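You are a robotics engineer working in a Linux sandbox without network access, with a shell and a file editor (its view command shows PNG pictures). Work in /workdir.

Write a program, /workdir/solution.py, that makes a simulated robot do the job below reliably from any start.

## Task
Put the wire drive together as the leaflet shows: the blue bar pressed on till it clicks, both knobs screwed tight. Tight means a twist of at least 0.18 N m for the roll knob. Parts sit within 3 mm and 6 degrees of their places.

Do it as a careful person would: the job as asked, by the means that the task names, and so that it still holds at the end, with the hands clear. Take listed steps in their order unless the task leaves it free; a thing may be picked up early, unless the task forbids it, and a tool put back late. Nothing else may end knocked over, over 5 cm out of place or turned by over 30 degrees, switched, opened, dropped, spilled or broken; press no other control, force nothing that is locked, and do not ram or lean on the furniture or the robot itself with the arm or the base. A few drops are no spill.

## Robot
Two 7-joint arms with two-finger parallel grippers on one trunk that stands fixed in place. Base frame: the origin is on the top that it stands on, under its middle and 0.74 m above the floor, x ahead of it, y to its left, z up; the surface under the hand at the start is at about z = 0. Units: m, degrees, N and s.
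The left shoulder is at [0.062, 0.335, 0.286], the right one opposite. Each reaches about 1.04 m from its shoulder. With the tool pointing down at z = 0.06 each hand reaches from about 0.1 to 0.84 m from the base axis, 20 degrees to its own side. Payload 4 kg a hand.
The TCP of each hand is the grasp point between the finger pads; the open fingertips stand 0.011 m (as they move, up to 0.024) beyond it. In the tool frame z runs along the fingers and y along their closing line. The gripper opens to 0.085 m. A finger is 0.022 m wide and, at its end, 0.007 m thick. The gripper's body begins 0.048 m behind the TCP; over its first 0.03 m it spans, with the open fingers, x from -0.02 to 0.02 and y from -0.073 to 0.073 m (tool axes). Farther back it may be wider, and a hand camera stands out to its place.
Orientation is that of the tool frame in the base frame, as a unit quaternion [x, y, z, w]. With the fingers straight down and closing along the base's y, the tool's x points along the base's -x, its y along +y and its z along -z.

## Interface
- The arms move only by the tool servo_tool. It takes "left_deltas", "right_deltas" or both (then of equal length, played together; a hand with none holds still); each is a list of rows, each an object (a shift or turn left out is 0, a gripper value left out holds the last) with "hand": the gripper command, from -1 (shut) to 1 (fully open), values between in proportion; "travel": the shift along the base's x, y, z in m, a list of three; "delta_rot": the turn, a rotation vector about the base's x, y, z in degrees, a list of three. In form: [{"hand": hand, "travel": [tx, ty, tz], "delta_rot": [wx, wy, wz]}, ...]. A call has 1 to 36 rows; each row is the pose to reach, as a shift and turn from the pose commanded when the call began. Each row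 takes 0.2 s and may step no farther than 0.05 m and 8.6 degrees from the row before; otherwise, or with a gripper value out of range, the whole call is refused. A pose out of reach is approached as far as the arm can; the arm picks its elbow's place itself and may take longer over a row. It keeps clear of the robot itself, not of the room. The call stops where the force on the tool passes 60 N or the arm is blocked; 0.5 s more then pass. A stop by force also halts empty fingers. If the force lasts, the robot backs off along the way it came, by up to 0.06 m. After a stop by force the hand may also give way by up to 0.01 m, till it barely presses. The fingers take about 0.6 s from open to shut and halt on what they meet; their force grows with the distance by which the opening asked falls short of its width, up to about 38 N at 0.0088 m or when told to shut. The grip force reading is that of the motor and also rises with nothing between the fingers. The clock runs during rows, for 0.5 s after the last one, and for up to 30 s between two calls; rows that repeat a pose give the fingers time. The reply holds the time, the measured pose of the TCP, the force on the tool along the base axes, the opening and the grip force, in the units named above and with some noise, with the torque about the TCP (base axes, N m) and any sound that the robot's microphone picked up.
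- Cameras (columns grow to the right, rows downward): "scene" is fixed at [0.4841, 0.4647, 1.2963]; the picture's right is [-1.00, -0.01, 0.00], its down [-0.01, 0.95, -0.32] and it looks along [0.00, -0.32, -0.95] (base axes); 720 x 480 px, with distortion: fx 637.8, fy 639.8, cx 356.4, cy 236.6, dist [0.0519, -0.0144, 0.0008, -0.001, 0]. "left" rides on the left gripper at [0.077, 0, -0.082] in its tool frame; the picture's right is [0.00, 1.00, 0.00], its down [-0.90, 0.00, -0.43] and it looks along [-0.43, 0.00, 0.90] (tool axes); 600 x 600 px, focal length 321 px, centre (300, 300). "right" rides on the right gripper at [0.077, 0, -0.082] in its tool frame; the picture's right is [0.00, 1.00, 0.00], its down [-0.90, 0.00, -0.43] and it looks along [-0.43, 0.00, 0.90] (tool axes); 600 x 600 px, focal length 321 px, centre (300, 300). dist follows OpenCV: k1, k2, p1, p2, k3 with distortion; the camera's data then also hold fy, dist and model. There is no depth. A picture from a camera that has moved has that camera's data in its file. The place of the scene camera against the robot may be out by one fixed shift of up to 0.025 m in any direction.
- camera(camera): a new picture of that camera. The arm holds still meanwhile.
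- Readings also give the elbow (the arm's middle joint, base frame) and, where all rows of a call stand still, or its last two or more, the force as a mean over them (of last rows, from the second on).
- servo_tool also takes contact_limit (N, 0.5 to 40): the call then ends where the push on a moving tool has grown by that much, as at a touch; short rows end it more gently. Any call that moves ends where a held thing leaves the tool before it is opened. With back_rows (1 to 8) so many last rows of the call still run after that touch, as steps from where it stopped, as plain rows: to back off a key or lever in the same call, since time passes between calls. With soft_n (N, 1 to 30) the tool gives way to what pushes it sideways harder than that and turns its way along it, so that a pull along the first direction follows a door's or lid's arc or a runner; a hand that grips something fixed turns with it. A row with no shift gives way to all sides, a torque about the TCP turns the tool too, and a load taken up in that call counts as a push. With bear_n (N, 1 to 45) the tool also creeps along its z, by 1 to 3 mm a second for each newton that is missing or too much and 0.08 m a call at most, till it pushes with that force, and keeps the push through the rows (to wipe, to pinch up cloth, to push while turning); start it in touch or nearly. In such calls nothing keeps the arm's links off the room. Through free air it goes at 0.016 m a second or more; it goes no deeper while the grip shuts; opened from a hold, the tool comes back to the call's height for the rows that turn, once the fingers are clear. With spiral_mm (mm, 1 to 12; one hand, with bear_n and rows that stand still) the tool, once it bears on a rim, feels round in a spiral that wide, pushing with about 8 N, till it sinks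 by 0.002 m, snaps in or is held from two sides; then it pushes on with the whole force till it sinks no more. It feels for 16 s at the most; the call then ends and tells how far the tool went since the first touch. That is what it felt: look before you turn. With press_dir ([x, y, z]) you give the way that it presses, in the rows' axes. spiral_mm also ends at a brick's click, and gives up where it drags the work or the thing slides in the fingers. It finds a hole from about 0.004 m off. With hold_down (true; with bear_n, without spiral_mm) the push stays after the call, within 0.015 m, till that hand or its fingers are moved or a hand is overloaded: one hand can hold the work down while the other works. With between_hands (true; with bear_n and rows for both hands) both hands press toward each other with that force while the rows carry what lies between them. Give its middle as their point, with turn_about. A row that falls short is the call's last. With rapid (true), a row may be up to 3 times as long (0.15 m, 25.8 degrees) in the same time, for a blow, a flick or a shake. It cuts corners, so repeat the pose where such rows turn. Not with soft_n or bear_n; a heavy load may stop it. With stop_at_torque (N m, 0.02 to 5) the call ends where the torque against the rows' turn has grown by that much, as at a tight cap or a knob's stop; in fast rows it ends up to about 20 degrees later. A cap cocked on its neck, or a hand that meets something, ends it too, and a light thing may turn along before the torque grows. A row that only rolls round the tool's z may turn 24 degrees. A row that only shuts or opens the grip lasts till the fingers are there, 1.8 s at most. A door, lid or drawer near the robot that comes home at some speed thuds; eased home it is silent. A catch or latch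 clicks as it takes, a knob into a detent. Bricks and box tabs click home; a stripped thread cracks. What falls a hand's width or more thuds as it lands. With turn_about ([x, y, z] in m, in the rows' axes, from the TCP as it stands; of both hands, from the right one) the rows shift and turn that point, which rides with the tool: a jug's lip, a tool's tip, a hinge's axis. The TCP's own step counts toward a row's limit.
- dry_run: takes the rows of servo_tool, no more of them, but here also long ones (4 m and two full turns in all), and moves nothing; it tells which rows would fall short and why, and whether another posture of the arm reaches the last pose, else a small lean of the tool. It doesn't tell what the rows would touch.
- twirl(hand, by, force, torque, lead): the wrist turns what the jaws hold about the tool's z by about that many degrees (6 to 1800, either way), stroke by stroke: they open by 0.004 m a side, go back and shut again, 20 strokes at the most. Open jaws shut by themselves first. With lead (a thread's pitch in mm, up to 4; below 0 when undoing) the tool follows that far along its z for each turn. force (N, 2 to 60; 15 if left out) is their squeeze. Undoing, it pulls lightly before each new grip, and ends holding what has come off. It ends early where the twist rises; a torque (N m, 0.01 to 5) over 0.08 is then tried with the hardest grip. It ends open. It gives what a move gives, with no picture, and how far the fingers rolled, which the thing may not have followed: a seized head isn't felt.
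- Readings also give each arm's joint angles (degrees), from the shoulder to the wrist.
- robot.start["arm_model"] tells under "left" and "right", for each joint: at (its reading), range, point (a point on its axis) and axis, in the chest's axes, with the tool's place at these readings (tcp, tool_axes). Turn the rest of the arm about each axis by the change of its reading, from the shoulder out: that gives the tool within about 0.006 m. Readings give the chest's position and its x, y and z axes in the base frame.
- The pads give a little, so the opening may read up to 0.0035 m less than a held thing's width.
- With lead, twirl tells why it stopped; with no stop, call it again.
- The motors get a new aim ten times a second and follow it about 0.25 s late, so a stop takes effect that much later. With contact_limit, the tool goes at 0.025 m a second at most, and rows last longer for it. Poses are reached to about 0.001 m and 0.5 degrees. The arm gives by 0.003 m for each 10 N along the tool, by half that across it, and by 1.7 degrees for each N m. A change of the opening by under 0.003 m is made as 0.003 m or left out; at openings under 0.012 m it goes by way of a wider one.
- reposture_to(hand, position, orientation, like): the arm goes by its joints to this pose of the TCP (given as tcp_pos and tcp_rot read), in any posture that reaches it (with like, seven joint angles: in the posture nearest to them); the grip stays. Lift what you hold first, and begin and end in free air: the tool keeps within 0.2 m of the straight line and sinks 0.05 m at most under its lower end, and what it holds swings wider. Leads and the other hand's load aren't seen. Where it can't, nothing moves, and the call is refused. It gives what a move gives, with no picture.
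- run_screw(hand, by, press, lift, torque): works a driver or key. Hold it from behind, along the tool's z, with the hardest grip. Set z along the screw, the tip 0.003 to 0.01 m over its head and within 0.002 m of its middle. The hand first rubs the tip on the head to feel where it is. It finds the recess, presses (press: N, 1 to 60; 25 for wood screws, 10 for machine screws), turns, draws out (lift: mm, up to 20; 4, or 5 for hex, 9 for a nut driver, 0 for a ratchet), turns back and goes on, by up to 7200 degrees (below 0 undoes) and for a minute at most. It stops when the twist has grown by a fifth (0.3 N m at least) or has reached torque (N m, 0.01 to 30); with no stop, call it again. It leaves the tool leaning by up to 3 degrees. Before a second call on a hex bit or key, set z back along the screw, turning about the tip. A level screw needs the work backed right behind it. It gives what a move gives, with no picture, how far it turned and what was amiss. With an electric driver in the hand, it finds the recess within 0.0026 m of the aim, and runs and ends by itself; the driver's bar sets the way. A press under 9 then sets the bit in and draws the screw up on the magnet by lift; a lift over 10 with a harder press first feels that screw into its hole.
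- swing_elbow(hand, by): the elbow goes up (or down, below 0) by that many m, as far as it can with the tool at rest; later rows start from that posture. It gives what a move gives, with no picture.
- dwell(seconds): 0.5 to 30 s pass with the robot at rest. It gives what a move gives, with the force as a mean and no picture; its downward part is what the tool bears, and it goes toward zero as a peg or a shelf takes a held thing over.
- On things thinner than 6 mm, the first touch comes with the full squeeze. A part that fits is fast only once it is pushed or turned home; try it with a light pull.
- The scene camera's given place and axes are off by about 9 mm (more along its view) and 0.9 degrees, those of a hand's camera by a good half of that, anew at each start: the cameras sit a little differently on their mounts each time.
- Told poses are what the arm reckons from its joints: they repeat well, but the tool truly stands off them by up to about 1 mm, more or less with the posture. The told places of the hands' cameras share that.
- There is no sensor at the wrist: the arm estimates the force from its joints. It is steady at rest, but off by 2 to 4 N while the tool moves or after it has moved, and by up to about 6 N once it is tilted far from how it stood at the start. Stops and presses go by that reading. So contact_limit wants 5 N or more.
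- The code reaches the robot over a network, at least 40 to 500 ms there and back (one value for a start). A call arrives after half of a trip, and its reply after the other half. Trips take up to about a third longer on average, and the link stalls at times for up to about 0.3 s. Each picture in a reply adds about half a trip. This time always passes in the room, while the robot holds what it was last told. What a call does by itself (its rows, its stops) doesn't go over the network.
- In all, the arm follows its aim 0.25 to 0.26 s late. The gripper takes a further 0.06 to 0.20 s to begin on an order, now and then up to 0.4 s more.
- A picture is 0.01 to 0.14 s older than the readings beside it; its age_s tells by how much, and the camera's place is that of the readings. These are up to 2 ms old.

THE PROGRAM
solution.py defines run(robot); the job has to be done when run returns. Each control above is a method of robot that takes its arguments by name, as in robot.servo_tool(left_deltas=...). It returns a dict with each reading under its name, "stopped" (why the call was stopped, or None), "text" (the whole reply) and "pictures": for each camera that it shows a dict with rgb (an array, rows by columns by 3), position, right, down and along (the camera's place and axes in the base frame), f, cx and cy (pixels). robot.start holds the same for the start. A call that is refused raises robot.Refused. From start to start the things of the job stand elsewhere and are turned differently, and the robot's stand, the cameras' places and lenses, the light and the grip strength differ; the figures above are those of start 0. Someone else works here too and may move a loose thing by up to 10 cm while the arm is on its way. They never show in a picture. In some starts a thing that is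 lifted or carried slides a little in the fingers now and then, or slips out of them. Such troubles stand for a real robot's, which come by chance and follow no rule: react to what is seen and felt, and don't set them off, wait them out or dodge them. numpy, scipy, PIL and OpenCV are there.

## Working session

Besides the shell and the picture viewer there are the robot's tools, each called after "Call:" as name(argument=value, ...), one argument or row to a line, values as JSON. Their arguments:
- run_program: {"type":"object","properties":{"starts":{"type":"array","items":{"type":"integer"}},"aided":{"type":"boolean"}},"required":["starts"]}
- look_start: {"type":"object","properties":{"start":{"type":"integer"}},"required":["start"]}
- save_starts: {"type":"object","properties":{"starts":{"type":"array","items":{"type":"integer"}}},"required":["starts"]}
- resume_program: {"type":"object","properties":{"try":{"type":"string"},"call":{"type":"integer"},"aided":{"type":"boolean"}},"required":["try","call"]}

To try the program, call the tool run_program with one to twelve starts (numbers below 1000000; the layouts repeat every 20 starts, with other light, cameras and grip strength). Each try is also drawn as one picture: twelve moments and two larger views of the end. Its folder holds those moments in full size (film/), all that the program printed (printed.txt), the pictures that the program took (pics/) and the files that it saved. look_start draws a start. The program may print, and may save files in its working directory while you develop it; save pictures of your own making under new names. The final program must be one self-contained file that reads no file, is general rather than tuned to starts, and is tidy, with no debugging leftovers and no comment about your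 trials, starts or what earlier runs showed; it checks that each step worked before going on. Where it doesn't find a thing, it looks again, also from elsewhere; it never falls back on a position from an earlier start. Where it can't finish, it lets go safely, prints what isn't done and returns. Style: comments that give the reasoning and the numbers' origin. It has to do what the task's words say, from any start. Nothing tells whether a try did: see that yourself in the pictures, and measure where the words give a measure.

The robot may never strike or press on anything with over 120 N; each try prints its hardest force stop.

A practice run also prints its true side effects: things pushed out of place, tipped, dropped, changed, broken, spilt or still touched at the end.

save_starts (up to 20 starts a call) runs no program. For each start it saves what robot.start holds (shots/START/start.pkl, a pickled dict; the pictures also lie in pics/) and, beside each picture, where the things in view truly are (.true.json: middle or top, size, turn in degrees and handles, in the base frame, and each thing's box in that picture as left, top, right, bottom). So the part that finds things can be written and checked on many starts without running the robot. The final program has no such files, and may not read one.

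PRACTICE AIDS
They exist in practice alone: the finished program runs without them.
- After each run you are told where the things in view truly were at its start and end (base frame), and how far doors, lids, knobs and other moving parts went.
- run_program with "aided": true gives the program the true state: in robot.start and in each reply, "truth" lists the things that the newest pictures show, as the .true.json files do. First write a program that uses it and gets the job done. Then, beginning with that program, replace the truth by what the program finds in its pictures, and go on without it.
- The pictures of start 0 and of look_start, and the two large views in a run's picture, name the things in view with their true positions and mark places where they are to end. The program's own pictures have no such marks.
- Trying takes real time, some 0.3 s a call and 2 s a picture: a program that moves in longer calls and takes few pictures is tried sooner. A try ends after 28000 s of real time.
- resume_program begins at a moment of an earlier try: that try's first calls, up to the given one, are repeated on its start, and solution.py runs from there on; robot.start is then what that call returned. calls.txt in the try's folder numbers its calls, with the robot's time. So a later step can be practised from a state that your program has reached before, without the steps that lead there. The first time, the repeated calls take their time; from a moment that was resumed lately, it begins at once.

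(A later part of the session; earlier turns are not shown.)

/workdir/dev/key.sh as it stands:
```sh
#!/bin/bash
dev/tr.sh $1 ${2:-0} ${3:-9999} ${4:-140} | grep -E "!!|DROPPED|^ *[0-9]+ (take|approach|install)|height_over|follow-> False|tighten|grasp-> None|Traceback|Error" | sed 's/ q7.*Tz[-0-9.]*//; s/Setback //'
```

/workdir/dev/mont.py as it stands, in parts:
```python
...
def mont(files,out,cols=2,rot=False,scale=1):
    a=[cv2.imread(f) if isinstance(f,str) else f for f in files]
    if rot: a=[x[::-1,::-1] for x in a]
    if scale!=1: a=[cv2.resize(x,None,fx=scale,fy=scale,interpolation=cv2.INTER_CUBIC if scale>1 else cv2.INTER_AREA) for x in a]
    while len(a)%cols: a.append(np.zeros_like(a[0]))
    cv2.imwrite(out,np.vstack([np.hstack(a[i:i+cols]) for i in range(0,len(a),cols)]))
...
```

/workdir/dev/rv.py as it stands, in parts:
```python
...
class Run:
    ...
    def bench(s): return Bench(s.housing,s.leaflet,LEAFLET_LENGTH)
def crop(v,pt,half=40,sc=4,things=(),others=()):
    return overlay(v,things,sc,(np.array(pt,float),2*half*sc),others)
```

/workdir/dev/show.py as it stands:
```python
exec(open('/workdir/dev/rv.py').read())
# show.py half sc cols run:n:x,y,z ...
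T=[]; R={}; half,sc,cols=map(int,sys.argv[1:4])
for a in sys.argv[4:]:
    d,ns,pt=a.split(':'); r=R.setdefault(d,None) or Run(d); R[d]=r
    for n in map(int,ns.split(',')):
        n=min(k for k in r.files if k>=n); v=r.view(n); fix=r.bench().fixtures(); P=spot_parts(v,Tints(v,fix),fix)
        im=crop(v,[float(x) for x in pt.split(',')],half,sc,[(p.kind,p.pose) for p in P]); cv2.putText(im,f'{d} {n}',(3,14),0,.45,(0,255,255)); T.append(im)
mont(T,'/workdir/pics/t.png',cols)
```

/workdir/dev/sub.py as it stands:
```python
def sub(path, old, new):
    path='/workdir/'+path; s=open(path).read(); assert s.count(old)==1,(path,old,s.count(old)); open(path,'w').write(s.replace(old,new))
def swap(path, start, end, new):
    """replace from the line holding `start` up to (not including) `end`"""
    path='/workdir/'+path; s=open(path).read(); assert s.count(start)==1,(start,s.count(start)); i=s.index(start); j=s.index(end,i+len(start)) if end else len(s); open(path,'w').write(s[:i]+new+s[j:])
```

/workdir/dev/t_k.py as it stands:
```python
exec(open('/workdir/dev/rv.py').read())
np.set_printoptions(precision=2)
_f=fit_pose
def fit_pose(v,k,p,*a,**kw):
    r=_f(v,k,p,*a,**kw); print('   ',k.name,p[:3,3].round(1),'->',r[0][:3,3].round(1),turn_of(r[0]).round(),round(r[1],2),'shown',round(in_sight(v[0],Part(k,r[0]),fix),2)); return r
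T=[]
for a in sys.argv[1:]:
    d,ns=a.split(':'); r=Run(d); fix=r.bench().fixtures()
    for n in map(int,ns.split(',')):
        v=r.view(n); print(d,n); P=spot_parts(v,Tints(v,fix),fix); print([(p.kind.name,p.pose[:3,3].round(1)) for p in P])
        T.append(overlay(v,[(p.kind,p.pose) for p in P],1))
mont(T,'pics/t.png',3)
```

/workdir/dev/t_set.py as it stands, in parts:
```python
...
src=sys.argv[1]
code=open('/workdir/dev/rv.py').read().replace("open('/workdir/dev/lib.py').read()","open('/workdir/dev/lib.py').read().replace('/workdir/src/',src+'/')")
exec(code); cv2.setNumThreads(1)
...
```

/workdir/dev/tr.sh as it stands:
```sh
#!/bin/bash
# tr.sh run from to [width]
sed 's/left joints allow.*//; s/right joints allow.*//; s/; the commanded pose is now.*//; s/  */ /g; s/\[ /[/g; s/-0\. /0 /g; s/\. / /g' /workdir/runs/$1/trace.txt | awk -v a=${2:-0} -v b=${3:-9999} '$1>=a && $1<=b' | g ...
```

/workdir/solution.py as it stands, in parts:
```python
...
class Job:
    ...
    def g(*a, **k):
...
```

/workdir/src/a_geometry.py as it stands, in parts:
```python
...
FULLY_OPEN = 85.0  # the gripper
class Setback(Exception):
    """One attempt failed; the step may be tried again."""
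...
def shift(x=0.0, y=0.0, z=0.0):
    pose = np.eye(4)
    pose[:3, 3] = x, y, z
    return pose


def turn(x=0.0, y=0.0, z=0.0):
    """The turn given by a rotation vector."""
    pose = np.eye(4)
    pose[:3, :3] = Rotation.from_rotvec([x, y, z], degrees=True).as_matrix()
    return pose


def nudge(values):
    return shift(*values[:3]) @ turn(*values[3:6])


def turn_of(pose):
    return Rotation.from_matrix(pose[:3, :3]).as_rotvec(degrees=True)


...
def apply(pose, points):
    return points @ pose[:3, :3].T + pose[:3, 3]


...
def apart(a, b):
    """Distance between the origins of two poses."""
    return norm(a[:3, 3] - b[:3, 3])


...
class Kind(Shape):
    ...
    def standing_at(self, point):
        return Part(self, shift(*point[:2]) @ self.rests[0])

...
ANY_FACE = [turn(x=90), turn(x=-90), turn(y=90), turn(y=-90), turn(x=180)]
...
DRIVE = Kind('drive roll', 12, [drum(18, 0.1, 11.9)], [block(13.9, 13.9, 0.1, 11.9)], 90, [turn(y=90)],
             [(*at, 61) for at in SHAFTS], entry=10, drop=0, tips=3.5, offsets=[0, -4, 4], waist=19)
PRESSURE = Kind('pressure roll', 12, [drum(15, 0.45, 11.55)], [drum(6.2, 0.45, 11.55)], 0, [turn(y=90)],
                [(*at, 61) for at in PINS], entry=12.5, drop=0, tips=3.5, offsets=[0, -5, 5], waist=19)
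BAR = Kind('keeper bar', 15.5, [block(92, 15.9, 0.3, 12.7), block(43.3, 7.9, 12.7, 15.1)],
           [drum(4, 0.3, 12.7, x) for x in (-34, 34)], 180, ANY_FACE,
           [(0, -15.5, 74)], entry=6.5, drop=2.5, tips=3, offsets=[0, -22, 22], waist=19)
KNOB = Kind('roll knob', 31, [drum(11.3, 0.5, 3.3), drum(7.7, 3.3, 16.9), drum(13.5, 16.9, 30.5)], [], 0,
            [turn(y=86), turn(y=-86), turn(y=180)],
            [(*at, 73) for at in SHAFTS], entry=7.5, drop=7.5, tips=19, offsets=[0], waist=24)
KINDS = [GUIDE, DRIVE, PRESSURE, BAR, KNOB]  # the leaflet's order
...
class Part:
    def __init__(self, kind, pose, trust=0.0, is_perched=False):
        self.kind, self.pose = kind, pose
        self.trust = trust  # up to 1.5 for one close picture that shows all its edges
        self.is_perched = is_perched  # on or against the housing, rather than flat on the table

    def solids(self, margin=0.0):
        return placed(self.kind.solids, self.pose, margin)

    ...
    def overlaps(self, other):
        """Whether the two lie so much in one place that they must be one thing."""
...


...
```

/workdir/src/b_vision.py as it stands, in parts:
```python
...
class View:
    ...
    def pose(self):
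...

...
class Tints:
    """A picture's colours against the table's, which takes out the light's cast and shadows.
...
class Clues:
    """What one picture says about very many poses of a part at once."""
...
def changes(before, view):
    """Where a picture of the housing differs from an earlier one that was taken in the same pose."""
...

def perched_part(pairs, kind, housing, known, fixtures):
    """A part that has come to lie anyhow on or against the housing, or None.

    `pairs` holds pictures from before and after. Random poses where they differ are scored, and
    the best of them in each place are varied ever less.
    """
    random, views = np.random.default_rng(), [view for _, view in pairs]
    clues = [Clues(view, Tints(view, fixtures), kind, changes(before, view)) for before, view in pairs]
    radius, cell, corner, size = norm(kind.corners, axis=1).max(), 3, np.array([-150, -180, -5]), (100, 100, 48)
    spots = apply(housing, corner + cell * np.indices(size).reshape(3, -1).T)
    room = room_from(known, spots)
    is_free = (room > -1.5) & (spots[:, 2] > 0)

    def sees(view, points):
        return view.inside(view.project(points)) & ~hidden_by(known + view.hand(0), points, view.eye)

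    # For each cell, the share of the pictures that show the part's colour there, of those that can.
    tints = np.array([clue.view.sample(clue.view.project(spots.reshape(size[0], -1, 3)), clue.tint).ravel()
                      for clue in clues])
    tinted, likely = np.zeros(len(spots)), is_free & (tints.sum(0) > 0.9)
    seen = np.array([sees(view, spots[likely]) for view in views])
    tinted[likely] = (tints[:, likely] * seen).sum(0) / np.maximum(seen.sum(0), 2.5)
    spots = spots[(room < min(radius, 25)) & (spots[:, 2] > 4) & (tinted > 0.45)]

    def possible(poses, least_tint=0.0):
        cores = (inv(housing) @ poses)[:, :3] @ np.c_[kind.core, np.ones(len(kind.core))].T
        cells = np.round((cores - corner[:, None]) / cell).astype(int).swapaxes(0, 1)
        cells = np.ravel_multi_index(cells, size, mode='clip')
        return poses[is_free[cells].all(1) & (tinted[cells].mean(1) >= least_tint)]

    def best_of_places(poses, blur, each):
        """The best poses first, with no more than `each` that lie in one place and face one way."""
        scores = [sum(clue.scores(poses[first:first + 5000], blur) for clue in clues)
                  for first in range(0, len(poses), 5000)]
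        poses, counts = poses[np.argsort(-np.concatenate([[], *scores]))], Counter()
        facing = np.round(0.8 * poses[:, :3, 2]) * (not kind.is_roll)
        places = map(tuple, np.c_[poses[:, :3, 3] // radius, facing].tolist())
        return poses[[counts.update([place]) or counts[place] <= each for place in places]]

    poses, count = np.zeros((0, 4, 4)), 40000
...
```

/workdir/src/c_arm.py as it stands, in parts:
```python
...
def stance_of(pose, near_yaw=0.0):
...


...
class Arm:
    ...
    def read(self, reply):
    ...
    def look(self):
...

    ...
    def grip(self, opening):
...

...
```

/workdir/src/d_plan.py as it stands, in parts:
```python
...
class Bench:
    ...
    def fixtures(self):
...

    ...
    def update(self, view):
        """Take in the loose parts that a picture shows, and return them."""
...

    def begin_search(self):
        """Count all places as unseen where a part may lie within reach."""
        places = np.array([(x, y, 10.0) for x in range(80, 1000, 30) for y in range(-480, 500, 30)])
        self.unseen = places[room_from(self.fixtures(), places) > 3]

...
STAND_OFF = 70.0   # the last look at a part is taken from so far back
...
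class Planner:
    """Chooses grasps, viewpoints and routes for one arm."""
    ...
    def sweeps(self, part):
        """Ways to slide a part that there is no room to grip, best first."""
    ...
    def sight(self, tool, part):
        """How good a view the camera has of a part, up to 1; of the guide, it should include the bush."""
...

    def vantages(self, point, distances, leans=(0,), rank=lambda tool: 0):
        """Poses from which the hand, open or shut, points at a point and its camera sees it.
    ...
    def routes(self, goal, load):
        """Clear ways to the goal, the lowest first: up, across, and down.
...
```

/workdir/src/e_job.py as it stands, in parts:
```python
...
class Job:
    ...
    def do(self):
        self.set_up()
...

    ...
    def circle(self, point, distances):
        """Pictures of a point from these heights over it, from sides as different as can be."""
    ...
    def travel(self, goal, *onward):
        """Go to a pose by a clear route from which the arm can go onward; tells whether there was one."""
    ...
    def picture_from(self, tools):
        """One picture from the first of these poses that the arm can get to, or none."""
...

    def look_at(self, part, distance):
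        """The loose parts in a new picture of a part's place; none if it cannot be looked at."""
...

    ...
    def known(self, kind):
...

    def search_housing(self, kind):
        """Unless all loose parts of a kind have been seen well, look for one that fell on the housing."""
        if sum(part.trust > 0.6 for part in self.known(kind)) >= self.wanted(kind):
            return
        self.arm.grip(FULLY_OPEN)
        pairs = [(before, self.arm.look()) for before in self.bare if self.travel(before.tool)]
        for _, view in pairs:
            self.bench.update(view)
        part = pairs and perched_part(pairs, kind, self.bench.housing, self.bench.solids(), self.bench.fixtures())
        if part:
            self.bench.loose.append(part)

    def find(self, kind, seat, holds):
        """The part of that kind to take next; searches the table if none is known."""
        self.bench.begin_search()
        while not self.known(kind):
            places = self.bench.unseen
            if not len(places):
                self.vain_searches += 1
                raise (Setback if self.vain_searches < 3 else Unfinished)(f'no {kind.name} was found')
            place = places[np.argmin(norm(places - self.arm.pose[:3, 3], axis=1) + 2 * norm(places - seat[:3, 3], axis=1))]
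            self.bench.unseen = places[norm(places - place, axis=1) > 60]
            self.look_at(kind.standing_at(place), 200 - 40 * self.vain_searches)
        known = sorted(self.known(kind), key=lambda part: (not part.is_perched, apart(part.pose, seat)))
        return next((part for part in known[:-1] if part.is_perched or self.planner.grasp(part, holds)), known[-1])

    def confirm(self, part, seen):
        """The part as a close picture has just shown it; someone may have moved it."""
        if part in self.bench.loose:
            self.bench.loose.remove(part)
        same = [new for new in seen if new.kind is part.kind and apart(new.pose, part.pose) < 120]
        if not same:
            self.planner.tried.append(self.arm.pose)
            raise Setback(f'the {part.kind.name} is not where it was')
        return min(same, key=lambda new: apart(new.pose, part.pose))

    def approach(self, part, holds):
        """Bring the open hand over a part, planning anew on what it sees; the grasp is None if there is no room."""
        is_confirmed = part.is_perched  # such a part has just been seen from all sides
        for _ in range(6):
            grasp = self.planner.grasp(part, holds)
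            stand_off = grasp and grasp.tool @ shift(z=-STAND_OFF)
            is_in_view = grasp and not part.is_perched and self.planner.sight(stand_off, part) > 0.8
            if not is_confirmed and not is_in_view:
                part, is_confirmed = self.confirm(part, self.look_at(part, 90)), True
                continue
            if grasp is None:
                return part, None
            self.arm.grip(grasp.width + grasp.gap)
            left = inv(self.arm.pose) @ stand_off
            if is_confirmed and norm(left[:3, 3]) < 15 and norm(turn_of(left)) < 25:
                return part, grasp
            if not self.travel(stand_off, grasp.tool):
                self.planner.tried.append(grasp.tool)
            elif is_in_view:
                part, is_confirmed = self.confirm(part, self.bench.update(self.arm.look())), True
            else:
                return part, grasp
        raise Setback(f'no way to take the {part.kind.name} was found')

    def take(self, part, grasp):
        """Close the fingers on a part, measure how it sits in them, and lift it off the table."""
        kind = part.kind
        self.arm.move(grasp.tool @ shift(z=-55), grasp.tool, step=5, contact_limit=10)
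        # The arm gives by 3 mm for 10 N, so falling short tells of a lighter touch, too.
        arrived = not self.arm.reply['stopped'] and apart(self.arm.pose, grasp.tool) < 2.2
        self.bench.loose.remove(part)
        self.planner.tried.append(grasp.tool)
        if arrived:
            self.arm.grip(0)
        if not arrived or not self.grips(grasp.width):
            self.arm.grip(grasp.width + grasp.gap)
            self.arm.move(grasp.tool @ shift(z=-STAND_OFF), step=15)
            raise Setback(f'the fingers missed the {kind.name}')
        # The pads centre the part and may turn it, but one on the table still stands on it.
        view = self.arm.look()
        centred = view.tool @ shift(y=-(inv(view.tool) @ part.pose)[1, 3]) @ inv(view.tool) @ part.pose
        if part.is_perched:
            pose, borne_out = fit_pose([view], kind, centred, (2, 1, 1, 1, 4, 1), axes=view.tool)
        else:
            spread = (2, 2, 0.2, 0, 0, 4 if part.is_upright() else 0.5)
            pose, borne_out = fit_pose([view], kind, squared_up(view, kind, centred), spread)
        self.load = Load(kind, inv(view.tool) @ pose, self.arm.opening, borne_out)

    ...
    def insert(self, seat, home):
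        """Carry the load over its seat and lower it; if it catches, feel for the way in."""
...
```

View /workdir/pics/t.png

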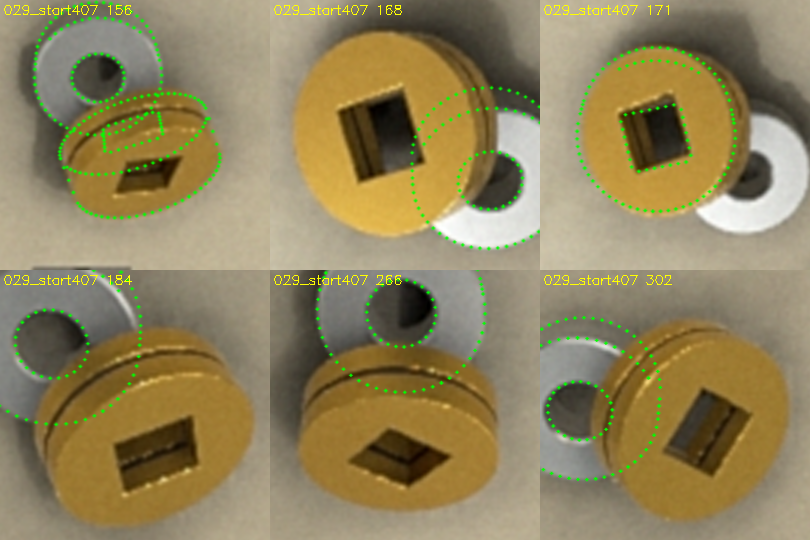

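```bash
cd /workdir; cat > /tmp/e3.py <<'EOF'
def sub(f, a, b):
    p='/workdir/src/'+f; s=open(p).read(); assert s.count(a)==1,(f,a[:60],s.count(a)); open(p,'w').write(s.replace(a,b))
sub('b_vision.py','''def perched_part(pairs, kind, housing, known, fixtures):
    """A part that has come to lie anyhow on or against the housing, or None.

    `pairs` holds pictures from before and after. Random poses where they differ are scored, and
    the best of them in each place are varied ever less.
    """
    random, views = np.random.default_rng(), [view for _, view in pairs]
    clues = [Clues(view, Tints(view, fixtures), kind, changes(before, view)) for before, view in pairs]
''','''def perched_part(clues, kind, place, known):
    """A part that has come to lie anyhow on or against the known solids round a place, or None.

    Random poses where the pictures show its colour are scored, and the best of them in each
    spot are varied ever less.
    """
    random, views = np.random.default_rng(), [clue.view for clue in clues]
''')
sub('b_vision.py','spots = apply(housing, corner','spots = apply(place, corner')
sub('b_vision.py','cores = (inv(housing) @ poses)','cores = (inv(place) @ poses)')
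sub('b_vision.py','''        """The best poses first, with no more than `each` that lie in one place and face one way."""''','''        """The best poses first, with no more than `each` that lie in one spot and face one way."""''')
sub('b_vision.py','''        places = map(tuple, np.c_[poses[:, :3, 3] // radius, facing].tolist())
        return poses[[counts.update([place]) or counts[place] <= each for place in places]]
''','''        niches = map(tuple, np.c_[poses[:, :3, 3] // radius, facing].tolist())
        return poses[[counts.update([niche]) or counts[niche] <= each for niche in niches]]
''')
s=open('/workdir/src/b_vision.py').read().replace('best_of_places','fittest'); open('/workdir/src/b_vision.py','w').write(s)
sub('a_geometry.py','# on or against the housing, rather than flat on the table','# on or against something, rather than flat on the table')
sub('d_plan.py','''    def begin_search(self):''','''    def add_perched(self, kind, place, pictures):
        """Take in a part that lies on something round a place. Each picture comes with where to look in it."""
        for view, _ in pictures:
            self.update(view)
        # Taken to lie flat, such a part may have been half recognized.
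        vague = [part for part in self.loose if part.kind is kind and part.trust < 1.2 and apart(part.pose, place) < 60]
        clues = [Clues(view, Tints(view, self.fixtures()), kind, where) for view, where in pictures]
        part = clues and perched_part(clues, kind, place, self.solids(*vague))
        if part:
            self.loose = [other for other in self.loose if other not in vague or not other.overlaps(part)] + [part]

    def begin_search(self):''')
sub('e_job.py','''        pairs = [(before, self.arm.look()) for before in self.bare if self.travel(before.tool)]
        for _, view in pairs:
            self.bench.update(view)
        part = pairs and perched_part(pairs, kind, self.bench.housing, self.bench.solids(), self.bench.fixtures())
        if part:
            self.bench.loose.append(part)
''','''        self.bench.add_perched(kind, self.bench.housing, [(view, changes(before, view)) for before in self.bare
                                                          for view in self.picture_from([before.tool])])

    def search_beside(self, kind, other):
        """Look from all sides for a part that leans on another loose one."""
        self.arm.grip(FULLY_OPEN)
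        views = self.circle(other.pose[:3, 3], [110] * 4)
        self.bench.add_perched(kind, shift(*other.pose[:2, 3]),
                               [(view, Tints(view, self.bench.fixtures()).free) for view in views])
''')
sub('e_job.py','''        while not self.known(kind):
            places = self.bench.unseen
            if not len(places):
                self.vain_searches += 1
                raise (Setback if self.vain_searches < 3 else Unfinished)(f'no {kind.name} was found')
            place = places[np.argmin(norm(places - self.arm.pose[:3, 3], axis=1) + 2 * norm(places - seat[:3, 3], axis=1))]
            self.bench.unseen = places[norm(places - place, axis=1) > 60]
            self.look_at(kind.standing_at(place), 200 - 40 * self.vain_searches)
''','''        while not self.known(kind) and len(self.bench.unseen):
            places = self.bench.unseen
            place = min(places, key=lambda at: norm(at - self.arm.pose[:3, 3]) + 2 * norm(at - seat[:3, 3]))
            self.bench.unseen = places[norm(places - place, axis=1) > 60]
            self.look_at(kind.standing_at(place), 200 - 40 * self.vain_searches)
        for other in list(self.bench.loose):
            if not self.known(kind):
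                self.search_beside(kind, other)
        if not self.known(kind):
            self.vain_searches += 1
            raise (Setback if self.vain_searches < 3 else Unfinished)(f'no {kind.name} was found')
''')
sub('e_job.py','''            self.planner.tried.append(self.arm.pose)
''','''            self.planner.tried.append(self.arm.pose)
            for other in [other for other in self.bench.loose if apart(other.pose, part.pose) < 60][:1]:
                self.search_beside(part.kind, other)
''')
EOF
python3 /tmp/e3.py && ./build.sh ""; cat dev/t_pp.py; cat > dev/t_lean.py <<'EOF'
exec(open('/workdir/dev/rv.py').read())
import time
r=Run('029_start407'); T=[]
for ns in ([168,184,266,302],[156,171,184,302],[168,171,266]):
  for kind in (DRIVE,PRESSURE,KNOB):
    b=r.bench(); V=[r.view(n) for n in ns]; t0=time.time()
    b.add_perched(kind,shift(527.8,114.3),[(v,Tints(v,b.fixtures()).free) for v in V])
    near=[p for p in b.loose if apart(p.pose,shift(527,114))<70]
    print(ns,kind.name,[(p.kind.name,p.pose[:3,3].round(1),round(p.pose[2,2],2),round(p.trust,2),p.is_perched) for p in near],round(time.time()-t0))
    if kind is DRIVE: T+=[crop(v,(518,130,10),45,3,[(p.kind,p.pose) for p in near]) for v in V[:3]]
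mont(T,'/workdir/pics/t.png',3)
EOF
python3 dev/t_lean.py
```

```text
2189 solution.py
exec(open('/workdir/dev/rv.py').read())
# t_pp.py [-v] RUN[:n] ... : replay perched_part calls
cv2.setNumThreads(1); K={k.name:k for k in KINDS}; V='-v' in sys.argv; T=[]
_f=fit_pose
def fit_pose(v,k,p,*a,**kw):
    r=_f(v,k,p,*a,**kw)
    if V: print('   ',len(v),(inv(H)@p)[:3,3].round(1),'->',(inv(H)@r[0])[:3,3].round(1),turn_of(r[0]).round(),round(r[1],2))
    return r
def calls(r):
    fitted={}; cur=None
    for l in r.trace:
        m=re.search(r'^ *\d+ +install +(.*?) P\[(.*?)\]',l)
        if m: cur=(m[1],nudge([float(x) for x in m[2].split()])); fitted[m[1],m[2]]=cur
        m=re.search(r'search_housing +(.*?) *$',l)
        if m: kind=m[1]
        if 'perched_part->' in l:
            last=[f for f in fitted.values() if f[0]==kind][-1]
            yield int(l[:4]),K[kind],[Part(K[a],p) for a,p in fitted.values() if p is not last[1] and not (a==kind and apart(p,last[1])<1)],l.split('->')[1]
for a in [x for x in sys.argv[1:] if x!='-v']:
    d,*ns=a.split(':')
    for d in sorted(glob.glob('runs/'+d)):
      r=Run(d); H=r.housing; first=int(next(l for l in r.trace if ' install ' in l)[:4])
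      bare=[v for v in (r.view(n) for n in r.files if 15<n<=first) if v.tool[2,3]<230]
      for n,kind,fitted,was in calls(r):
        if ns and str(n) not in ns[0].split(','): continue
        b=r.bench(); b.fitted=fitted; after=[r.view(k) for k in r.files if n-4*len(bare)<k<=n]
        pairs=[(o,v) for o in bare for v in [x for x in after if apart(x.tool,o.tool)<3 and norm(turn_of(inv(x.tool)@o.tool))<2][-1:]]
        for _,v in pairs: b.update(v)
        t0=time.process_time(); p=perched_part(pairs,kind,b.housing,b.solids(),b.fixtures())
        print(os.path.basename(d),n,kind.name,len(pairs),'|',p and (p.pose[:3,3].round(1),turn_of(p.pose).round(),round(p.trust,2)),f'{time.process_time()-t0:.0f}s','| was',was[:70],flush=True)
        if ns:
            for _,v in pairs: T.append(crop(v,p.pose[:3,3] if p else apply(H,50*UP),75 if p else 150,2 if p else 1,[(kind,p.pose)] if p else []))
if T: mont(T,'pics/t.png',4)
[168, 184, 266, 302] drive roll [('pressure roll', array([527.6, 114.3,   6. ]), np.float64(1.0), np.float64(1.03), False), ('drive roll', array([517.3, 133.3,  14.8]), np.float64(-0.87), np.float64(3.84), True)] 13
[168, 184, 266, 302] pressure roll [('pressure roll', array([527.6, 114.3,   6. ]), np.float64(1.0), np.float64(1.03), False)] 10
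[168, 184, 266, 302] roll knob [('pressure roll', array([527.6, 114.3,   6. ]), np.float64(1.0), np.float64(1.03), False)] 11
[156, 171, 184, 302] drive roll [('pressure roll', array([527.6, 114.3,   6. ]), np.float64(1.0), np.float64(1.03), False), ('drive roll', array([517.2, 133.2,  14.6]), np.float64(0.87), np.float64(3.91), True)] 14
[156, 171, 184, 302] pressure roll [('pressure roll', array([527.6, 114.3,   6. ]), np.float64(1.0), np.float64(1.03), False)] 13
[156, 171, 184, 302] roll knob [('pressure roll', array([527.6, 114.3,   6. ]), np.float64(1.0), np.float64(1.03), False)] 13
[168, 171, 266] drive roll [('pressure roll', array([527.8, 114.5,   6. ]), np.float64(1.0), np.float64(1.07), False), ('drive roll', array([517.4, 133.4,  15.1]), np.float64(0.87), np.float64(2.98), True)] 12
[168, 171, 266] pressure roll [('pressure roll', array([527.8, 114.5,   6. ]), np.float64(1.0), np.float64(1.07), False)] 11
[168, 171, 266] roll knob [('pressure roll', array([527.8, 114.5,   6. ]), np.float64(1.0), np.float64(1.07), False)] 11
```

```bash
cd /workdir; cat > /tmp/e4.py <<'EOF'
def sub(f, a, b):
    p='/workdir/src/'+f; s=open(p).read(); assert s.count(a)==1,(f,a[:60],s.count(a)); open(p,'w').write(s.replace(a,b))
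sub('d_plan.py','''        vague = [part for part in self.loose if part.kind is kind and part.trust < 1.2 and apart(part.pose, place) < 60]
''','''        vague = [part for part in self.loose
                 if part.kind is kind and part.trust < 1.2 and norm((part.pose - place)[:2, 3]) > 5]
''')
EOF
python3 /tmp/e4.py && ./build.sh ""; dev/tr.sh 029_start407 545 580 230 | grep -v "grip->\|pic"; dev/key.sh 029_start407 860 935 190
```

```text
2190 solution.py
545 follow-> True t1227 T[529 0.3 140.5 -0.1 0.1 89.8] q7 81 w0.0 F[0.2, 1.6, -1.8] Tz-0.05 
548 follow-> True t1231 T[529 -0.2 141.2 -0.1 -0.2 -180 ] q7 -1 w0.0 F[1.3, 1.1, -1.0] Tz-0.03 
551 follow-> True t1235 T[529 0.2 140.7 -0.2 0.2 -89.7] q7 -87 w0.0 F[1.2, 1.3, -0.7] Tz0.04 
552 fit P[529.3 -0.5 71.3 -0.4 -1.5 1.5] moved [0.31, -0.36, -0.2] [-0.4 -1.5 1.3] s0.83
552 height_over-> 0.30  
552 find drive roll P[495 18.9 67 0 0 0.2] 
552 -> <drive roll P[455.5 102.9 18 -0.4 90 0.4] d1.2> 
552 approach <drive roll P[455.5 102.9 18 -0.4 90 0.4] d1.2> 
552 grasp-> G(T[463.5 102.9 30.6 0 0 -179.5] w36+5 stage)  
555 follow-> True t1242 T[463.9 102.7 101.5 -0.1 0.1 -179.5] q7 15 w41.6 F[2.6, 1.1, -0.7] Tz-0.06 
556 update-> [<pressure roll P[527.8 114.2 6 0 0 0.3] d1.4>, <drive roll P[455.6 102.5 18 -0.1 90 0.1] d1.4>] 
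556 grasp-> G(T[455.6 102.5 31 0 0 90.1] w12+10 stage)  
559 follow-> True t1250 T[456.2 102.3 100.9 -0.2 0 90.2] q7 93 w22.4 F[0.5, 1.7, -0.9] Tz-0.22 
560 update-> [<drive roll P[456 103.2 18 -0.5 90 0.5] d1.5>, <pressure roll P[527.8 113.9 6 0 0 -1.7] d1.4>] 
560 grasp-> G(T[467.2 103.3 30.1 -0.2 15 -179.4] w36+5 stage)  
563 follow-> True t1258 T[485.3 103.6 97.8 0.2 14.8 -179.5] q7 11 w41.6 F[1.9, 1.2, -1.9] Tz0.1 
564 update-> [<pressure roll P[528.1 114.2 6 0 0 6 ] d1.4>, <drive roll P[455.4 102.7 18 -0.2 90 0.2] d1.4>] 
564 grasp-> G(T[463.4 102.7 30.6 0 0 -179.8] w36+5 stage)  
566 follow-> True t1262 T[462.8 102.3 100.7 -0.2 0.1 -179.9] q7 16 w41.6 F[1.6, 0.2, -1.2] Tz-0.06 
567 update-> [<pressure roll P[527.8 114.1 6 0 0 -0.7] d1.5>, <drive roll P[455.5 102.5 18 -0.1 90 0.1] d1.4>] 
567 grasp-> G(T[455.5 99.1 30.6 15 0 90.2] w12+10 stage)  
570 follow-> True t1270 T[456.1 81.2 98.5 15 -0.1 90.3] q7 77 w22.4 F[1.3, 1.6, -1.7] Tz0.17 
571 update-> [<drive roll P[456.1 102.3 18 -0.5 90 0.5] d1.5>, <pressure roll P[527.9 113.6 6 0 0 0 ] d1.4>] 
571 grasp-> G(T[456.1 102.3 31 0 0 90.6] w12+10 stage)  
573 follow-> True t1274 T[455.3 102.2 100.6 0.3 0.2 90.2] q7 92 w22.4 F[1.5, 0.6, -1.0] Tz-0.02 
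574 update-> [<drive roll P[455.8 103 18 -0.4 90 0.4] d1.5>, <pressure roll P[527.5 113.7 6 0 0 0.3] d1.4>] 
574 !! Setback no way to take the drive roll was found
574 recover drive roll P[495 18.9 67 0 0 0.2] 
574 look_at [455.3 102.2 0 ] 150 
576 follow-> True t1277 T[456 102.5 150 -0.4 0.2 90.2] q7 89 w22.4 F[2.1, 1.6, -1.2] Tz-0.07 
577 update-> [<drive roll P[456.1 102.9 18 -0.3 90 0.3] d1.4>, <pressure roll P[527.6 113.6 6 0 0 5.1] d1.3>] 
577 -> [<drive roll P[456.1 102.9 18 -0.3 90 0.3] d1.4>, <pressure roll P[527.6 113.6 6 0 0 5.1] d1.3>] 
577 search_housing drive roll 
577 install wire guide P[529 -0.2 71 0 0 0.2] {'may_be_there': True}
579 follow-> True t1282 T[529 -0.1 140.7 0.1 -0.1 90.2] q7 78 w22.4 F[-0.4, 1.4, -2.3] Tz-0.03 
864 install wire guide P[529 -0.2 71 0 0 0.2] {'may_be_there': True}
873 height_over-> -0.00  
873 approach <keeper bar P[385.8 -19.8 7.9 90 2.6 2.6] d0.8> 
876 !! the keeper bar is not where it was
900 install wire guide P[529 -0.2 71 0 0 0.2] {'may_be_there': True}
909 height_over-> 0.32  
909 approach <keeper bar P[385.4 -19.8 7.9 90 3.2 3.2] d0.8> 
912 !! the keeper bar is not where it was
915 install wire guide P[529 -0.2 71 0 0 0.2] {'may_be_there': True}
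924 height_over-> 0.41  
924 approach <keeper bar T[385.7 -14.3 7.7 0 0 -176 ] d0.8> 
930 take <keeper bar P[383.2 -9 8 -90 -3.3 3.3] d1.1> G(T[374.8 -9.6 28.5 2.9 -39.9 4.2] w16+10 stage) 
```

```bash
cd /workdir; cat > /tmp/e5.py <<'EOF'
import sys; sys.path.insert(0,'/workdir/dev')
from sub import *
swap('src/e_job.py','''        is_confirmed = part.is_perched''','''    def take(''','''        looks = int(part.is_perched)  # such a part has just been seen from all sides
        for _ in range(8):
            grasp = self.planner.grasp(part, holds)
            stand_off = grasp and grasp.tool @ shift(z=-STAND_OFF)
            # Two grasps that are about as good could take turns without end, so three looks must do.
            is_in_view = grasp and not part.is_perched and looks < 3 and self.planner.sight(stand_off, part) > 0.8
            if not looks and not is_in_view:
                part, looks = self.confirm(part, self.look_at(part, 90)), 1
                continue
            if grasp is None:
                return part, None
            self.arm.grip(grasp.width + grasp.gap)
            left = inv(self.arm.pose) @ stand_off
            if looks and norm(left[:3, 3]) < 15 and norm(turn_of(left)) < 25:
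                return part, grasp
            if not self.travel(stand_off, grasp.tool):
                self.planner.tried.append(grasp.tool)
            elif is_in_view:
                part, looks = self.confirm(part, self.bench.update(self.arm.look())), looks + 1
            else:
                return part, grasp
        raise Setback(f'no way to take the {part.kind.name} was found')

''')
EOF
python3 /tmp/e5.py && ./build.sh ""; python3 dev/show.py 75 2 3 029_start407:864,876,879,912,915,927:385,-12,8
```

```text
2191 solution.py
```

View /workdir/pics/t.png

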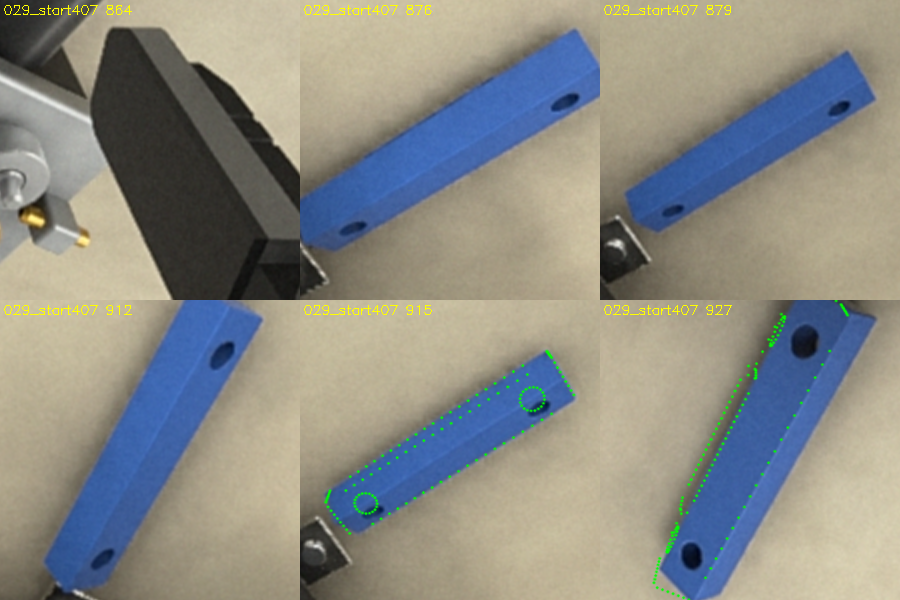

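```bash
cd /workdir; python3 dev/t_k.py 029_start407:876,879,912,927 2>&1 | grep -E "bar|407" | cut -c1-150; dev/tr.sh 029_start407 924 945 200 | grep -E "fit|update|take|->"; cat > dev/t_lean.py <<'EOF'
exec(open('/workdir/dev/rv.py').read())
import time
r=Run('029_start407'); T=[]
for ns in ([876,879,912,927],):
  for kind in (BAR,):
    b=r.bench(); V=[r.view(n) for n in ns]; t0=time.time()
    b.add_perched(kind,shift(400,-12),[(v,Tints(v,b.fixtures()).free) for v in V])
    near=[p for p in b.loose if apart(p.pose,shift(385,-12))<70]
    print(ns,kind.name,[(p.kind.name,p.pose[:3].round(2),round(p.trust,2),p.is_perched) for p in near],round(time.time()-t0))
    T+=[crop(v,(385,-12,10),100,2,[(p.kind,p.pose) for p in near]) for v in V[:4]]
mont(T,'/workdir/pics/t.png',2)
EOF
python3 dev/t_lean.py
```

```text
029_start407 876
    keeper bar [385.3 -13.4   7.8] -> [385.4 -13.3   7.8] [0. 0. 4.] 0.28 shown 1.0
    keeper bar [385.7 -18.1   8. ] -> [385.9 -17.9   8. ] [90.  3.  3.] 0.4 shown 1.0
    keeper bar [385.7 -12.9   8. ] -> [385.5 -12.3   8. ] [-90.  -2.   2.] 0.41 shown 1.0
    keeper bar [385.8 -14.    7.7] -> [385.6 -14.3   7.7] [-180.   -6.   -0.] 0.49 shown 1.0
029_start407 879
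    keeper bar [385.5  -9.4   7.8] -> [385.1 -10.1   7.8] [-0. -0.  3.] 0.49 shown 1.0
    keeper bar [385.5 -17.9   8. ] -> [385.6 -17.8   8. ] [90.  3.  3.] 0.39 shown 1.0
    keeper bar [385.5 -13.4   8. ] -> [385.4 -14.5   8. ] [-90.  -3.   3.] 0.35 shown 1.0
    keeper bar [385.5 -14.8   7.7] -> [385.4 -14.4   7.7] [180.   6.   0.] 0.52 shown 1.0
029_start407 912
    keeper bar [386.3  -9.7   7.8] -> [385.9  -9.7   7.8] [ 0. -0.  4.] 0.43 shown 1.0
    keeper bar [386.2 -17.9   8. ] -> [385.5 -19.4   7.9] [90.  3.  3.] 0.54 shown 1.0
    keeper bar [385.7 -16.2   8. ] -> [385.9 -15.    8. ] [-90.  -3.   3.] 0.35 shown 1.0
    keeper bar [386.3 -14.3   7.7] -> [385.3 -14.3   7.7] [180.   4.   0.] 0.43 shown 1.0
029_start407 927
    keeper bar [383.8 -13.2   7.8] -> [383.3 -13.1   7.8] [-0.  0.  4.] 0.45 shown 1.0
    keeper bar [383.4 -17.3   8. ] -> [383.5 -16.4   7.9] [90.  3.  3.] 0.38 shown 1.0
    keeper bar [383.4  -9.5   8. ] -> [383.2  -9.    8. ] [-90.  -3.   3.] 0.72 shown 1.0
    keeper bar [385.3 -13.7   7.7] -> [385.5 -12.8   7.7] [-180.   -6.    0.] 0.46 shown 1.0
    keeper bar [383.3 -12.9   7.8] -> [383.3 -13.1   7.8] [-0.  0.  4.] 0.45 shown 1.0
    keeper bar [383.9 -17.    8. ] -> [383.4 -16.4   8. ] [90.  3.  3.] 0.39 shown 1.0
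    keeper bar [383.9 -14.3   8. ] -> [383.3 -15.3   7.9] [-90.  -3.   3.] 0.27 shown 1.0
    keeper bar [384.3 -12.8   7.7] -> [384.3 -12.8   7.7] [180.   6.   0.] 0.47 shown 1.0
    pressure roll [407.  -6.  15.] -> [406.3  -6.2  15. ] [-75.  65.  75.] 0.59 shown 1.0
[('keeper bar', array([383.2,  -9. ,   8. ]))]
924 fit P[528.9 -0.5 71.4 -1 -0.4 0.6] moved [-0.19, -0.34, -0.09] [-1 -0.4 0.4] s0.84
924 height_over-> 0.41  
924 -> <keeper bar T[385.7 -14.3 7.7 0 0 -176 ] d0.8> 
924 grasp-> G(T[377.3 -14.9 28.5 2.8 -39.9 4 ] w16+10 stage)  
926 follow-> True t2040 T[385.7 -14.3 97.4 -0.1 -0.1 -150.2] q7 -29 w85.2 F[1.9, 1.0, -1.6] Tz-0.03 
927 update-> [<keeper bar P[383.2 -9 8 -90 -3.3 3.3] d1.1>] 
927 -> [<keeper bar P[383.2 -9 8 -90 -3.3 3.3] d1.1>] 
927 grasp-> G(T[374.8 -9.6 28.5 2.9 -39.9 4.2] w16+10 stage)  
930 follow-> True t2053 T[329.9 -13.3 81.9 2.9 -39.8 4.3] q7 65 w25.2 F[-1.5, 2.4, -0.6] Tz-0.21 
930 -> [<keeper bar P[383.2 -9 8 -90 -3.3 3.3] d1.1>, G(T[374.8 -9.6 28.5 2.9 -39.9 4.2] w16+10 stage)] 
930 take <keeper bar P[383.2 -9 8 -90 -3.3 3.3] d1.1> G(T[374.8 -9.6 28.5 2.9 -39.9 4.2] w16+10 stage) 
931 follow-> True t2057 T[374.6 -9.8 29.4 2.9 -39.8 4.3] q7 62 w25.2 F[-0.6, 1.9, 0.1] Tz-0.25 
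933 fit P[386.5 -9.2 8.1 -90 -3.3 3.3] moved [3.34, 0.02, 0.15] [0 0 -0.] s0.45
933 -> None L([4.51, -0.22, 23.99] [86 31.3 -31.2] w16.0 s0.45) 
936 follow-> True t2070 T[361.3 -15.5 102.7 38.4 -32.3 -129.8] q7 -110 w16.0 F[-0.4, 4.1, -1.2] Tz-0.25 
937 follow-> False t2074 T[361.7 -16.9 60.9 38.1 -32 -129.8] q7 -111 w16.0 F[-0.1, 3.7, -0.2] Tz-0.25 stopped in row 17 (left hand): the force on the tool changed by as much as was asked; the commande
939 follow-> True t2078 T[327.2 -58.3 106.2 38.1 -32 -129.8] q7 -116 w25.6 F[-0.5, 5.3, -1.2] Tz-0.32 
940 update-> [<keeper bar P[373.1 -1.6 46 -40.2 83.3 40.2] d1.5>] 
940 -> <keeper bar P[373.1 -1.6 46 -40.2 83.3 40.2] d1.5> 
940 grasp-> G(T[385.9 14.4 55.2 -35.2 28 -128.5] w16+10 stage)  
942 follow-> True t2083 T[373.3 -1.2 135.8 -0.2 -0.1 -150.1] q7 -59 w25.6 F[0.7, 1.7, -1.2] Tz-0.07 
943 update-> [<keeper bar P[372.5 -3.4 46 39.7 -83.5 39.7] d1.5>] 
943 -> [<keeper bar P[372.5 -3.4 46 39.7 -83.5 39.7] d1.5>] 
943 grasp-> G(T[358.6 -20.4 53.5 42.6 -34.7 50.8] w16+10 stage)  
945 follow-> True t2091 T[322.2 -65 93.8 42.3 -34.9 50.6] q7 51 w25.6 F[0.6, 5.6, -0.3] Tz-0.45 
945 -> [<keeper bar P[372.5 -3.4 46 39.7 -83.5 39.7] d1.5>, G(T[358.6 -20.4 53.5 42.6 -34.7 50.8] w16+10 stage)] 
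945 take <keeper bar P[372.5 -3.4 46 39.7 -83.5 39.7] d1.5> G(T[358.6 -20.4 53.5 42.6 -34.7 50.8] w16+10 stage) 
[876, 879, 912, 927] keeper bar [('keeper bar', array([[  1. ,   0. ,  -0.1, 383.2],
       [  0.1,  -0. ,   1. ,  -9. ],
       [  0. ,  -1. ,  -0. ,   8. ]]), np.float64(1.08), False)] 17
```

```bash
cd /workdir; python3 - <<'EOF'
import sys; sys.path.insert(0,'/workdir/dev')
from sub import *
sub('src/b_vision.py','room < min(radius, 25)','room < radius')
EOF
./build.sh ""; python3 dev/t_lean.py
```

```text
2191 solution.py
[876, 879, 912, 927] keeper bar [('keeper bar', array([[  1. ,   0.1,   0.1, 385.6],
       [  0.1,  -0.7,  -0.7, -14.8],
       [  0. ,   0.7,  -0.7,   9.1]]), np.float64(3.64), True)] 18
```

View /workdir/pics/t.png

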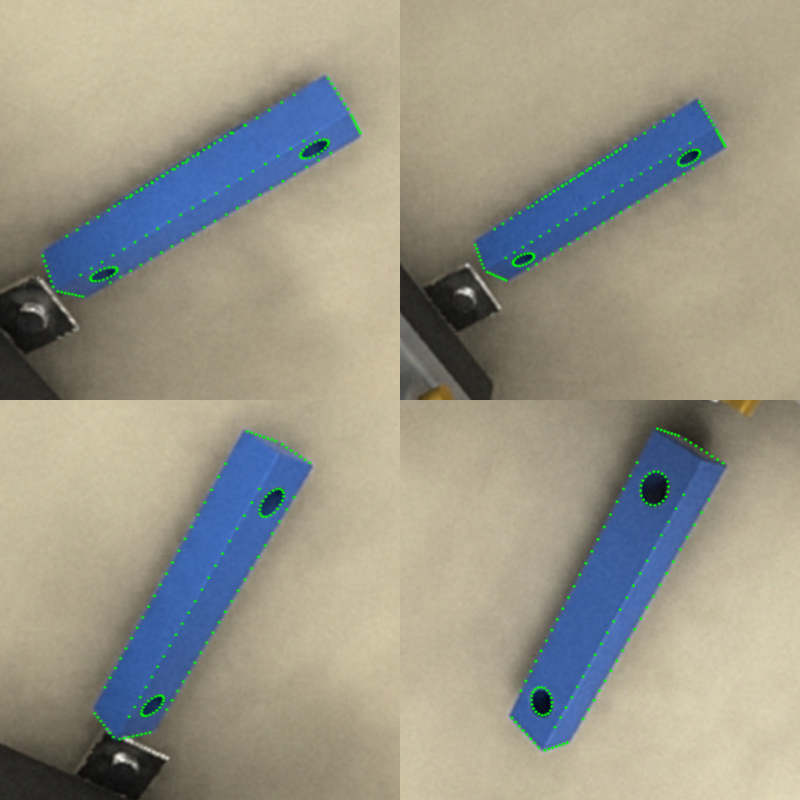

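```bash
cd /workdir; sed -i 's/p.pose\[:3\].round(2)/(p.pose[:3,3].round(2).tolist(),np.degrees(np.arccos(p.pose[2,:3])).round(1).tolist())/' dev/t_lean.py; python3 dev/t_lean.py; grep -n "ANY_FACE" src/*
```

```text
[876, 879, 912, 927] keeper bar [('keeper bar', ([385.55, -14.83, 9.09], [90.1, 132.4, 137.6]), np.float64(3.64), True)] 18
src/a_geometry.py:326:ANY_FACE = [turn(x=90), turn(x=-90), turn(y=90), turn(y=-90), turn(x=180)]
src/a_geometry.py:327:GUIDE = Kind('wire guide', 26, [block(17.7, 11.8, 0.1, 25.9)], [], 180, ANY_FACE,
src/a_geometry.py:334:           [drum(4, 0.3, 12.7, x) for x in (-34, 34)], 180, ANY_FACE,
```

```bash
cd /workdir; python3 - <<'EOF'
import sys; sys.path.insert(0,'/workdir/dev')
from sub import *
sub('src/a_geometry.py','''for x in (-34, 34)], 180, ANY_FACE,
''','''for x in (-34, 34)], 180, ANY_FACE + ON_RIDGE,
''')
sub('src/a_geometry.py','''turn(y=-90), turn(x=180)]
''','''turn(y=-90), turn(x=180)]
ON_RIDGE = [turn(x=137.5), turn(x=-137.5)]  # the bar also rests on its ridge and one upper edge
''')
EOF
./build.sh ""; python3 dev/t_k.py 029_start407:876,879,912,915,927 2>&1 | grep -E "^\[|407" | cut -c1-150; cat dev/t_set.py dev/both.sh; cat dev/t_g.py
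```

```text
2192 solution.py
029_start407 876
[('keeper bar', array([385.7, -14.7,   9.2]))]
029_start407 879
[('keeper bar', array([385.5, -15.3,   9.2])), ('roll knob', array([217.2,  10.9,  15.5]))]
029_start407 912
[('keeper bar', array([385.5, -14.9,   9.2]))]
029_start407 915
[('keeper bar', array([385.6, -15.1,   9.2])), ('roll knob', array([217.4,  11. ,  15.5]))]
029_start407 927
[('keeper bar', array([385.5, -14.7,   9.2]))]
# t_set.py SRC out.pkl [every] : detection on the labelled pictures
import sys
src=sys.argv[1]
code=open('/workdir/dev/rv.py').read().replace("open('/workdir/dev/lib.py').read()","open('/workdir/dev/lib.py').read().replace('/workdir/src/',src+'/')")
exec(code); cv2.setNumThreads(1)
import multiprocessing as mp
S=pickle.load(open('/workdir/dev/set.pkl','rb')); S=[s for s in S if s[0][:3]>='022'][::int(sys.argv[3]) if len(sys.argv)>3 else 1]; K={k.name:k for k in KINDS}
def one(d):
    r=Run(d); fix=r.bench().fixtures(); out={}
    for dd,n,now,ever in S:
        if dd==d:
            v=r.view(n); out[d,n]=([(p.kind.name,p.pose,p.trust) for p in spot_parts(v,Tints(v,fix),fix)],[(a,b,in_sight(v,Part(K[a],b),fix),v.detail_at(b[:3,3]),unit(v.eye-b[:3,3])[2]) for a,b in now],ever)
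    return out
t0=time.time(); out={}
with mp.Pool(2) as p:
    for o in p.imap_unordered(one,sorted({s[0] for s in S})): out.update(o)
pickle.dump(out,open(sys.argv[2],'wb')); print(len(out),f'{time.time()-t0:.0f}s')
#!/bin/bash
python3 dev/t_score.py $1 miss $2; cp pics/t.png pics/t1.png; python3 dev/t_score.py $1 wrong $2 >/dev/null
python3 - <<'P'
import cv2,numpy as np
a,b=[cv2.imread(f) for f in ('pics/t1.png','pics/t.png')]; w=max(a.shape[1],b.shape[1])
cv2.imwrite('pics/t.png',np.vstack([np.pad(x,((0,0),(0,w-x.shape[1]),(0,0))) for x in (a,b)]))
P
exec(open('/workdir/dev/rv.py').read())
np.set_printoptions(precision=1)
# t_g.py run:n:step:x,y,z,rx,ry,rz[:perched]
for a in sys.argv[1:]:
    d,n,done,pose,*per=a.split(':'); r=Run(d); b=r.bench(); done=int(done); steps=[(k,b.housing@s) for k in KINDS for s in k.seats]
    b.fitted=[Part(*s) for s in steps[:done]]; kind,seat=steps[done]
    class R: start=next(t[2] for t in r.tape[int(n)::-1] if r.side+'_tcp_pos' in t[2])
    arm=Arm(R,r.side); P=Planner(arm,b); p=Part(kind,nudge([float(x) for x in pose.split(',')]),1,bool(per)); b.loose=[p]; t0=time.time()
    holds=P.holds(kind,seat); g=P.grasp(p,holds); print(a,kind.name,g and (stance_of(g.tool),g.width,g.gap),f'{time.time()-t0:.0f}s',flush=True)
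    if g and g.home is None:
        load=Load(kind,inv(g.tool)@p.pose,g.width,0); t=next(P.resting_places(load,holds)); print('    down',stance_of(t),'part z',(t@load.pose)[:3,2].round(2),(t@load.pose)[2,3].round(1),released(load,t).is_upright())
```

```bash
cd /workdir; dev/key.sh 029_start404 0 9999 150 | tail -22 | head -12;  dev/key.sh 029_start405 0 9999 150 | tail -22 | head -8; cat > dev/t_v.py <<'EOF'
exec(open('/workdir/dev/rv.py').read())
# t_v.py run:n:step:pose  vantages, grasps, sweeps
for a in sys.argv[1:]:
    d,n,done,pose,*per=a.split(':'); r=Run(d); b=r.bench(); done=int(done); steps=[(k,b.housing@s) for k in KINDS for s in k.seats]
    b.fitted=[Part(*s) for s in steps[:done]]; kind,seat=steps[done]
    class R: start=next(t[2] for t in r.tape[min(int(n),len(r.tape)-1)::-1] if r.side+'_tcp_pos' in t[2])
    arm=Arm(R,r.side); P=Planner(arm,b); p=Part(kind,nudge([float(x) for x in pose.split(',')]),1,bool(per)); b.loose=[p]; t0=time.time()
    V=list(itertools.islice(P.vantages(p.pose[:3,3],[90,140],(0,20,40),lambda t:-round(5*P.sight(t,p))),6))
    print(a,r.side,f'{time.time()-t0:.1f}s',[(stance_of(t),round(P.sight(t,p),2),next(P.routes(t,None),None) is not None) for t in V[:3]])
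    holds=P.holds(kind,seat); g=P.grasp(p,holds); print('  grasp',g and (stance_of(g.tool),g.width,g.gap),f'{time.time()-t0:.0f}s',flush=True)
    s=next(P.sweeps(p),None); print('  sweep',s and (stance_of(s.tool),s.way,s.is_on_top),f'{time.time()-t0:.0f}s')
EOF
```

```text
921 !! the roll knob is not where it was
950 approach <roll knob P[32.9 -177 13.4 -15.8 85 16.9] d0.4> 
950 !! the roll knob is not where it was
979 approach <roll knob P[34.1 -176.7 13.4 -17.4 84.7 18.7] d0.4> 
979 !! the roll knob is not where it was
1008 approach <roll knob P[32.7 -176.8 13.4 -16.8 84.8 18.1] d0.4> 
1008 !! the roll knob is not where it was
1037 approach <roll knob P[32.6 -176.9 13.4 -14.3 85.1 15.4] d0.4> 
1037 !! the roll knob is not where it was
1066 approach <roll knob P[32.7 -176.8 13.4 -15.7 85 16.9] d0.4> 
1066 !! the roll knob is not where it was
1095 approach <roll knob P[32.7 -176.9 13.4 -15.9 84.9 17 ] d0.4> 
689 height_over-> None  
715 install wire guide P[261.2 -50.1 71 0 0 134.9] {'may_be_there': True}
724 height_over-> -0.30  
724 approach <drive roll P[334.2 -120.8 6 0 0 -36.3] d0.8> 
724 !! the drive roll is not where it was
733 height_over-> None  
759 install wire guide P[261.2 -50.1 71 0 0 134.9] {'may_be_there': True}
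768 height_over-> -0.68  
```

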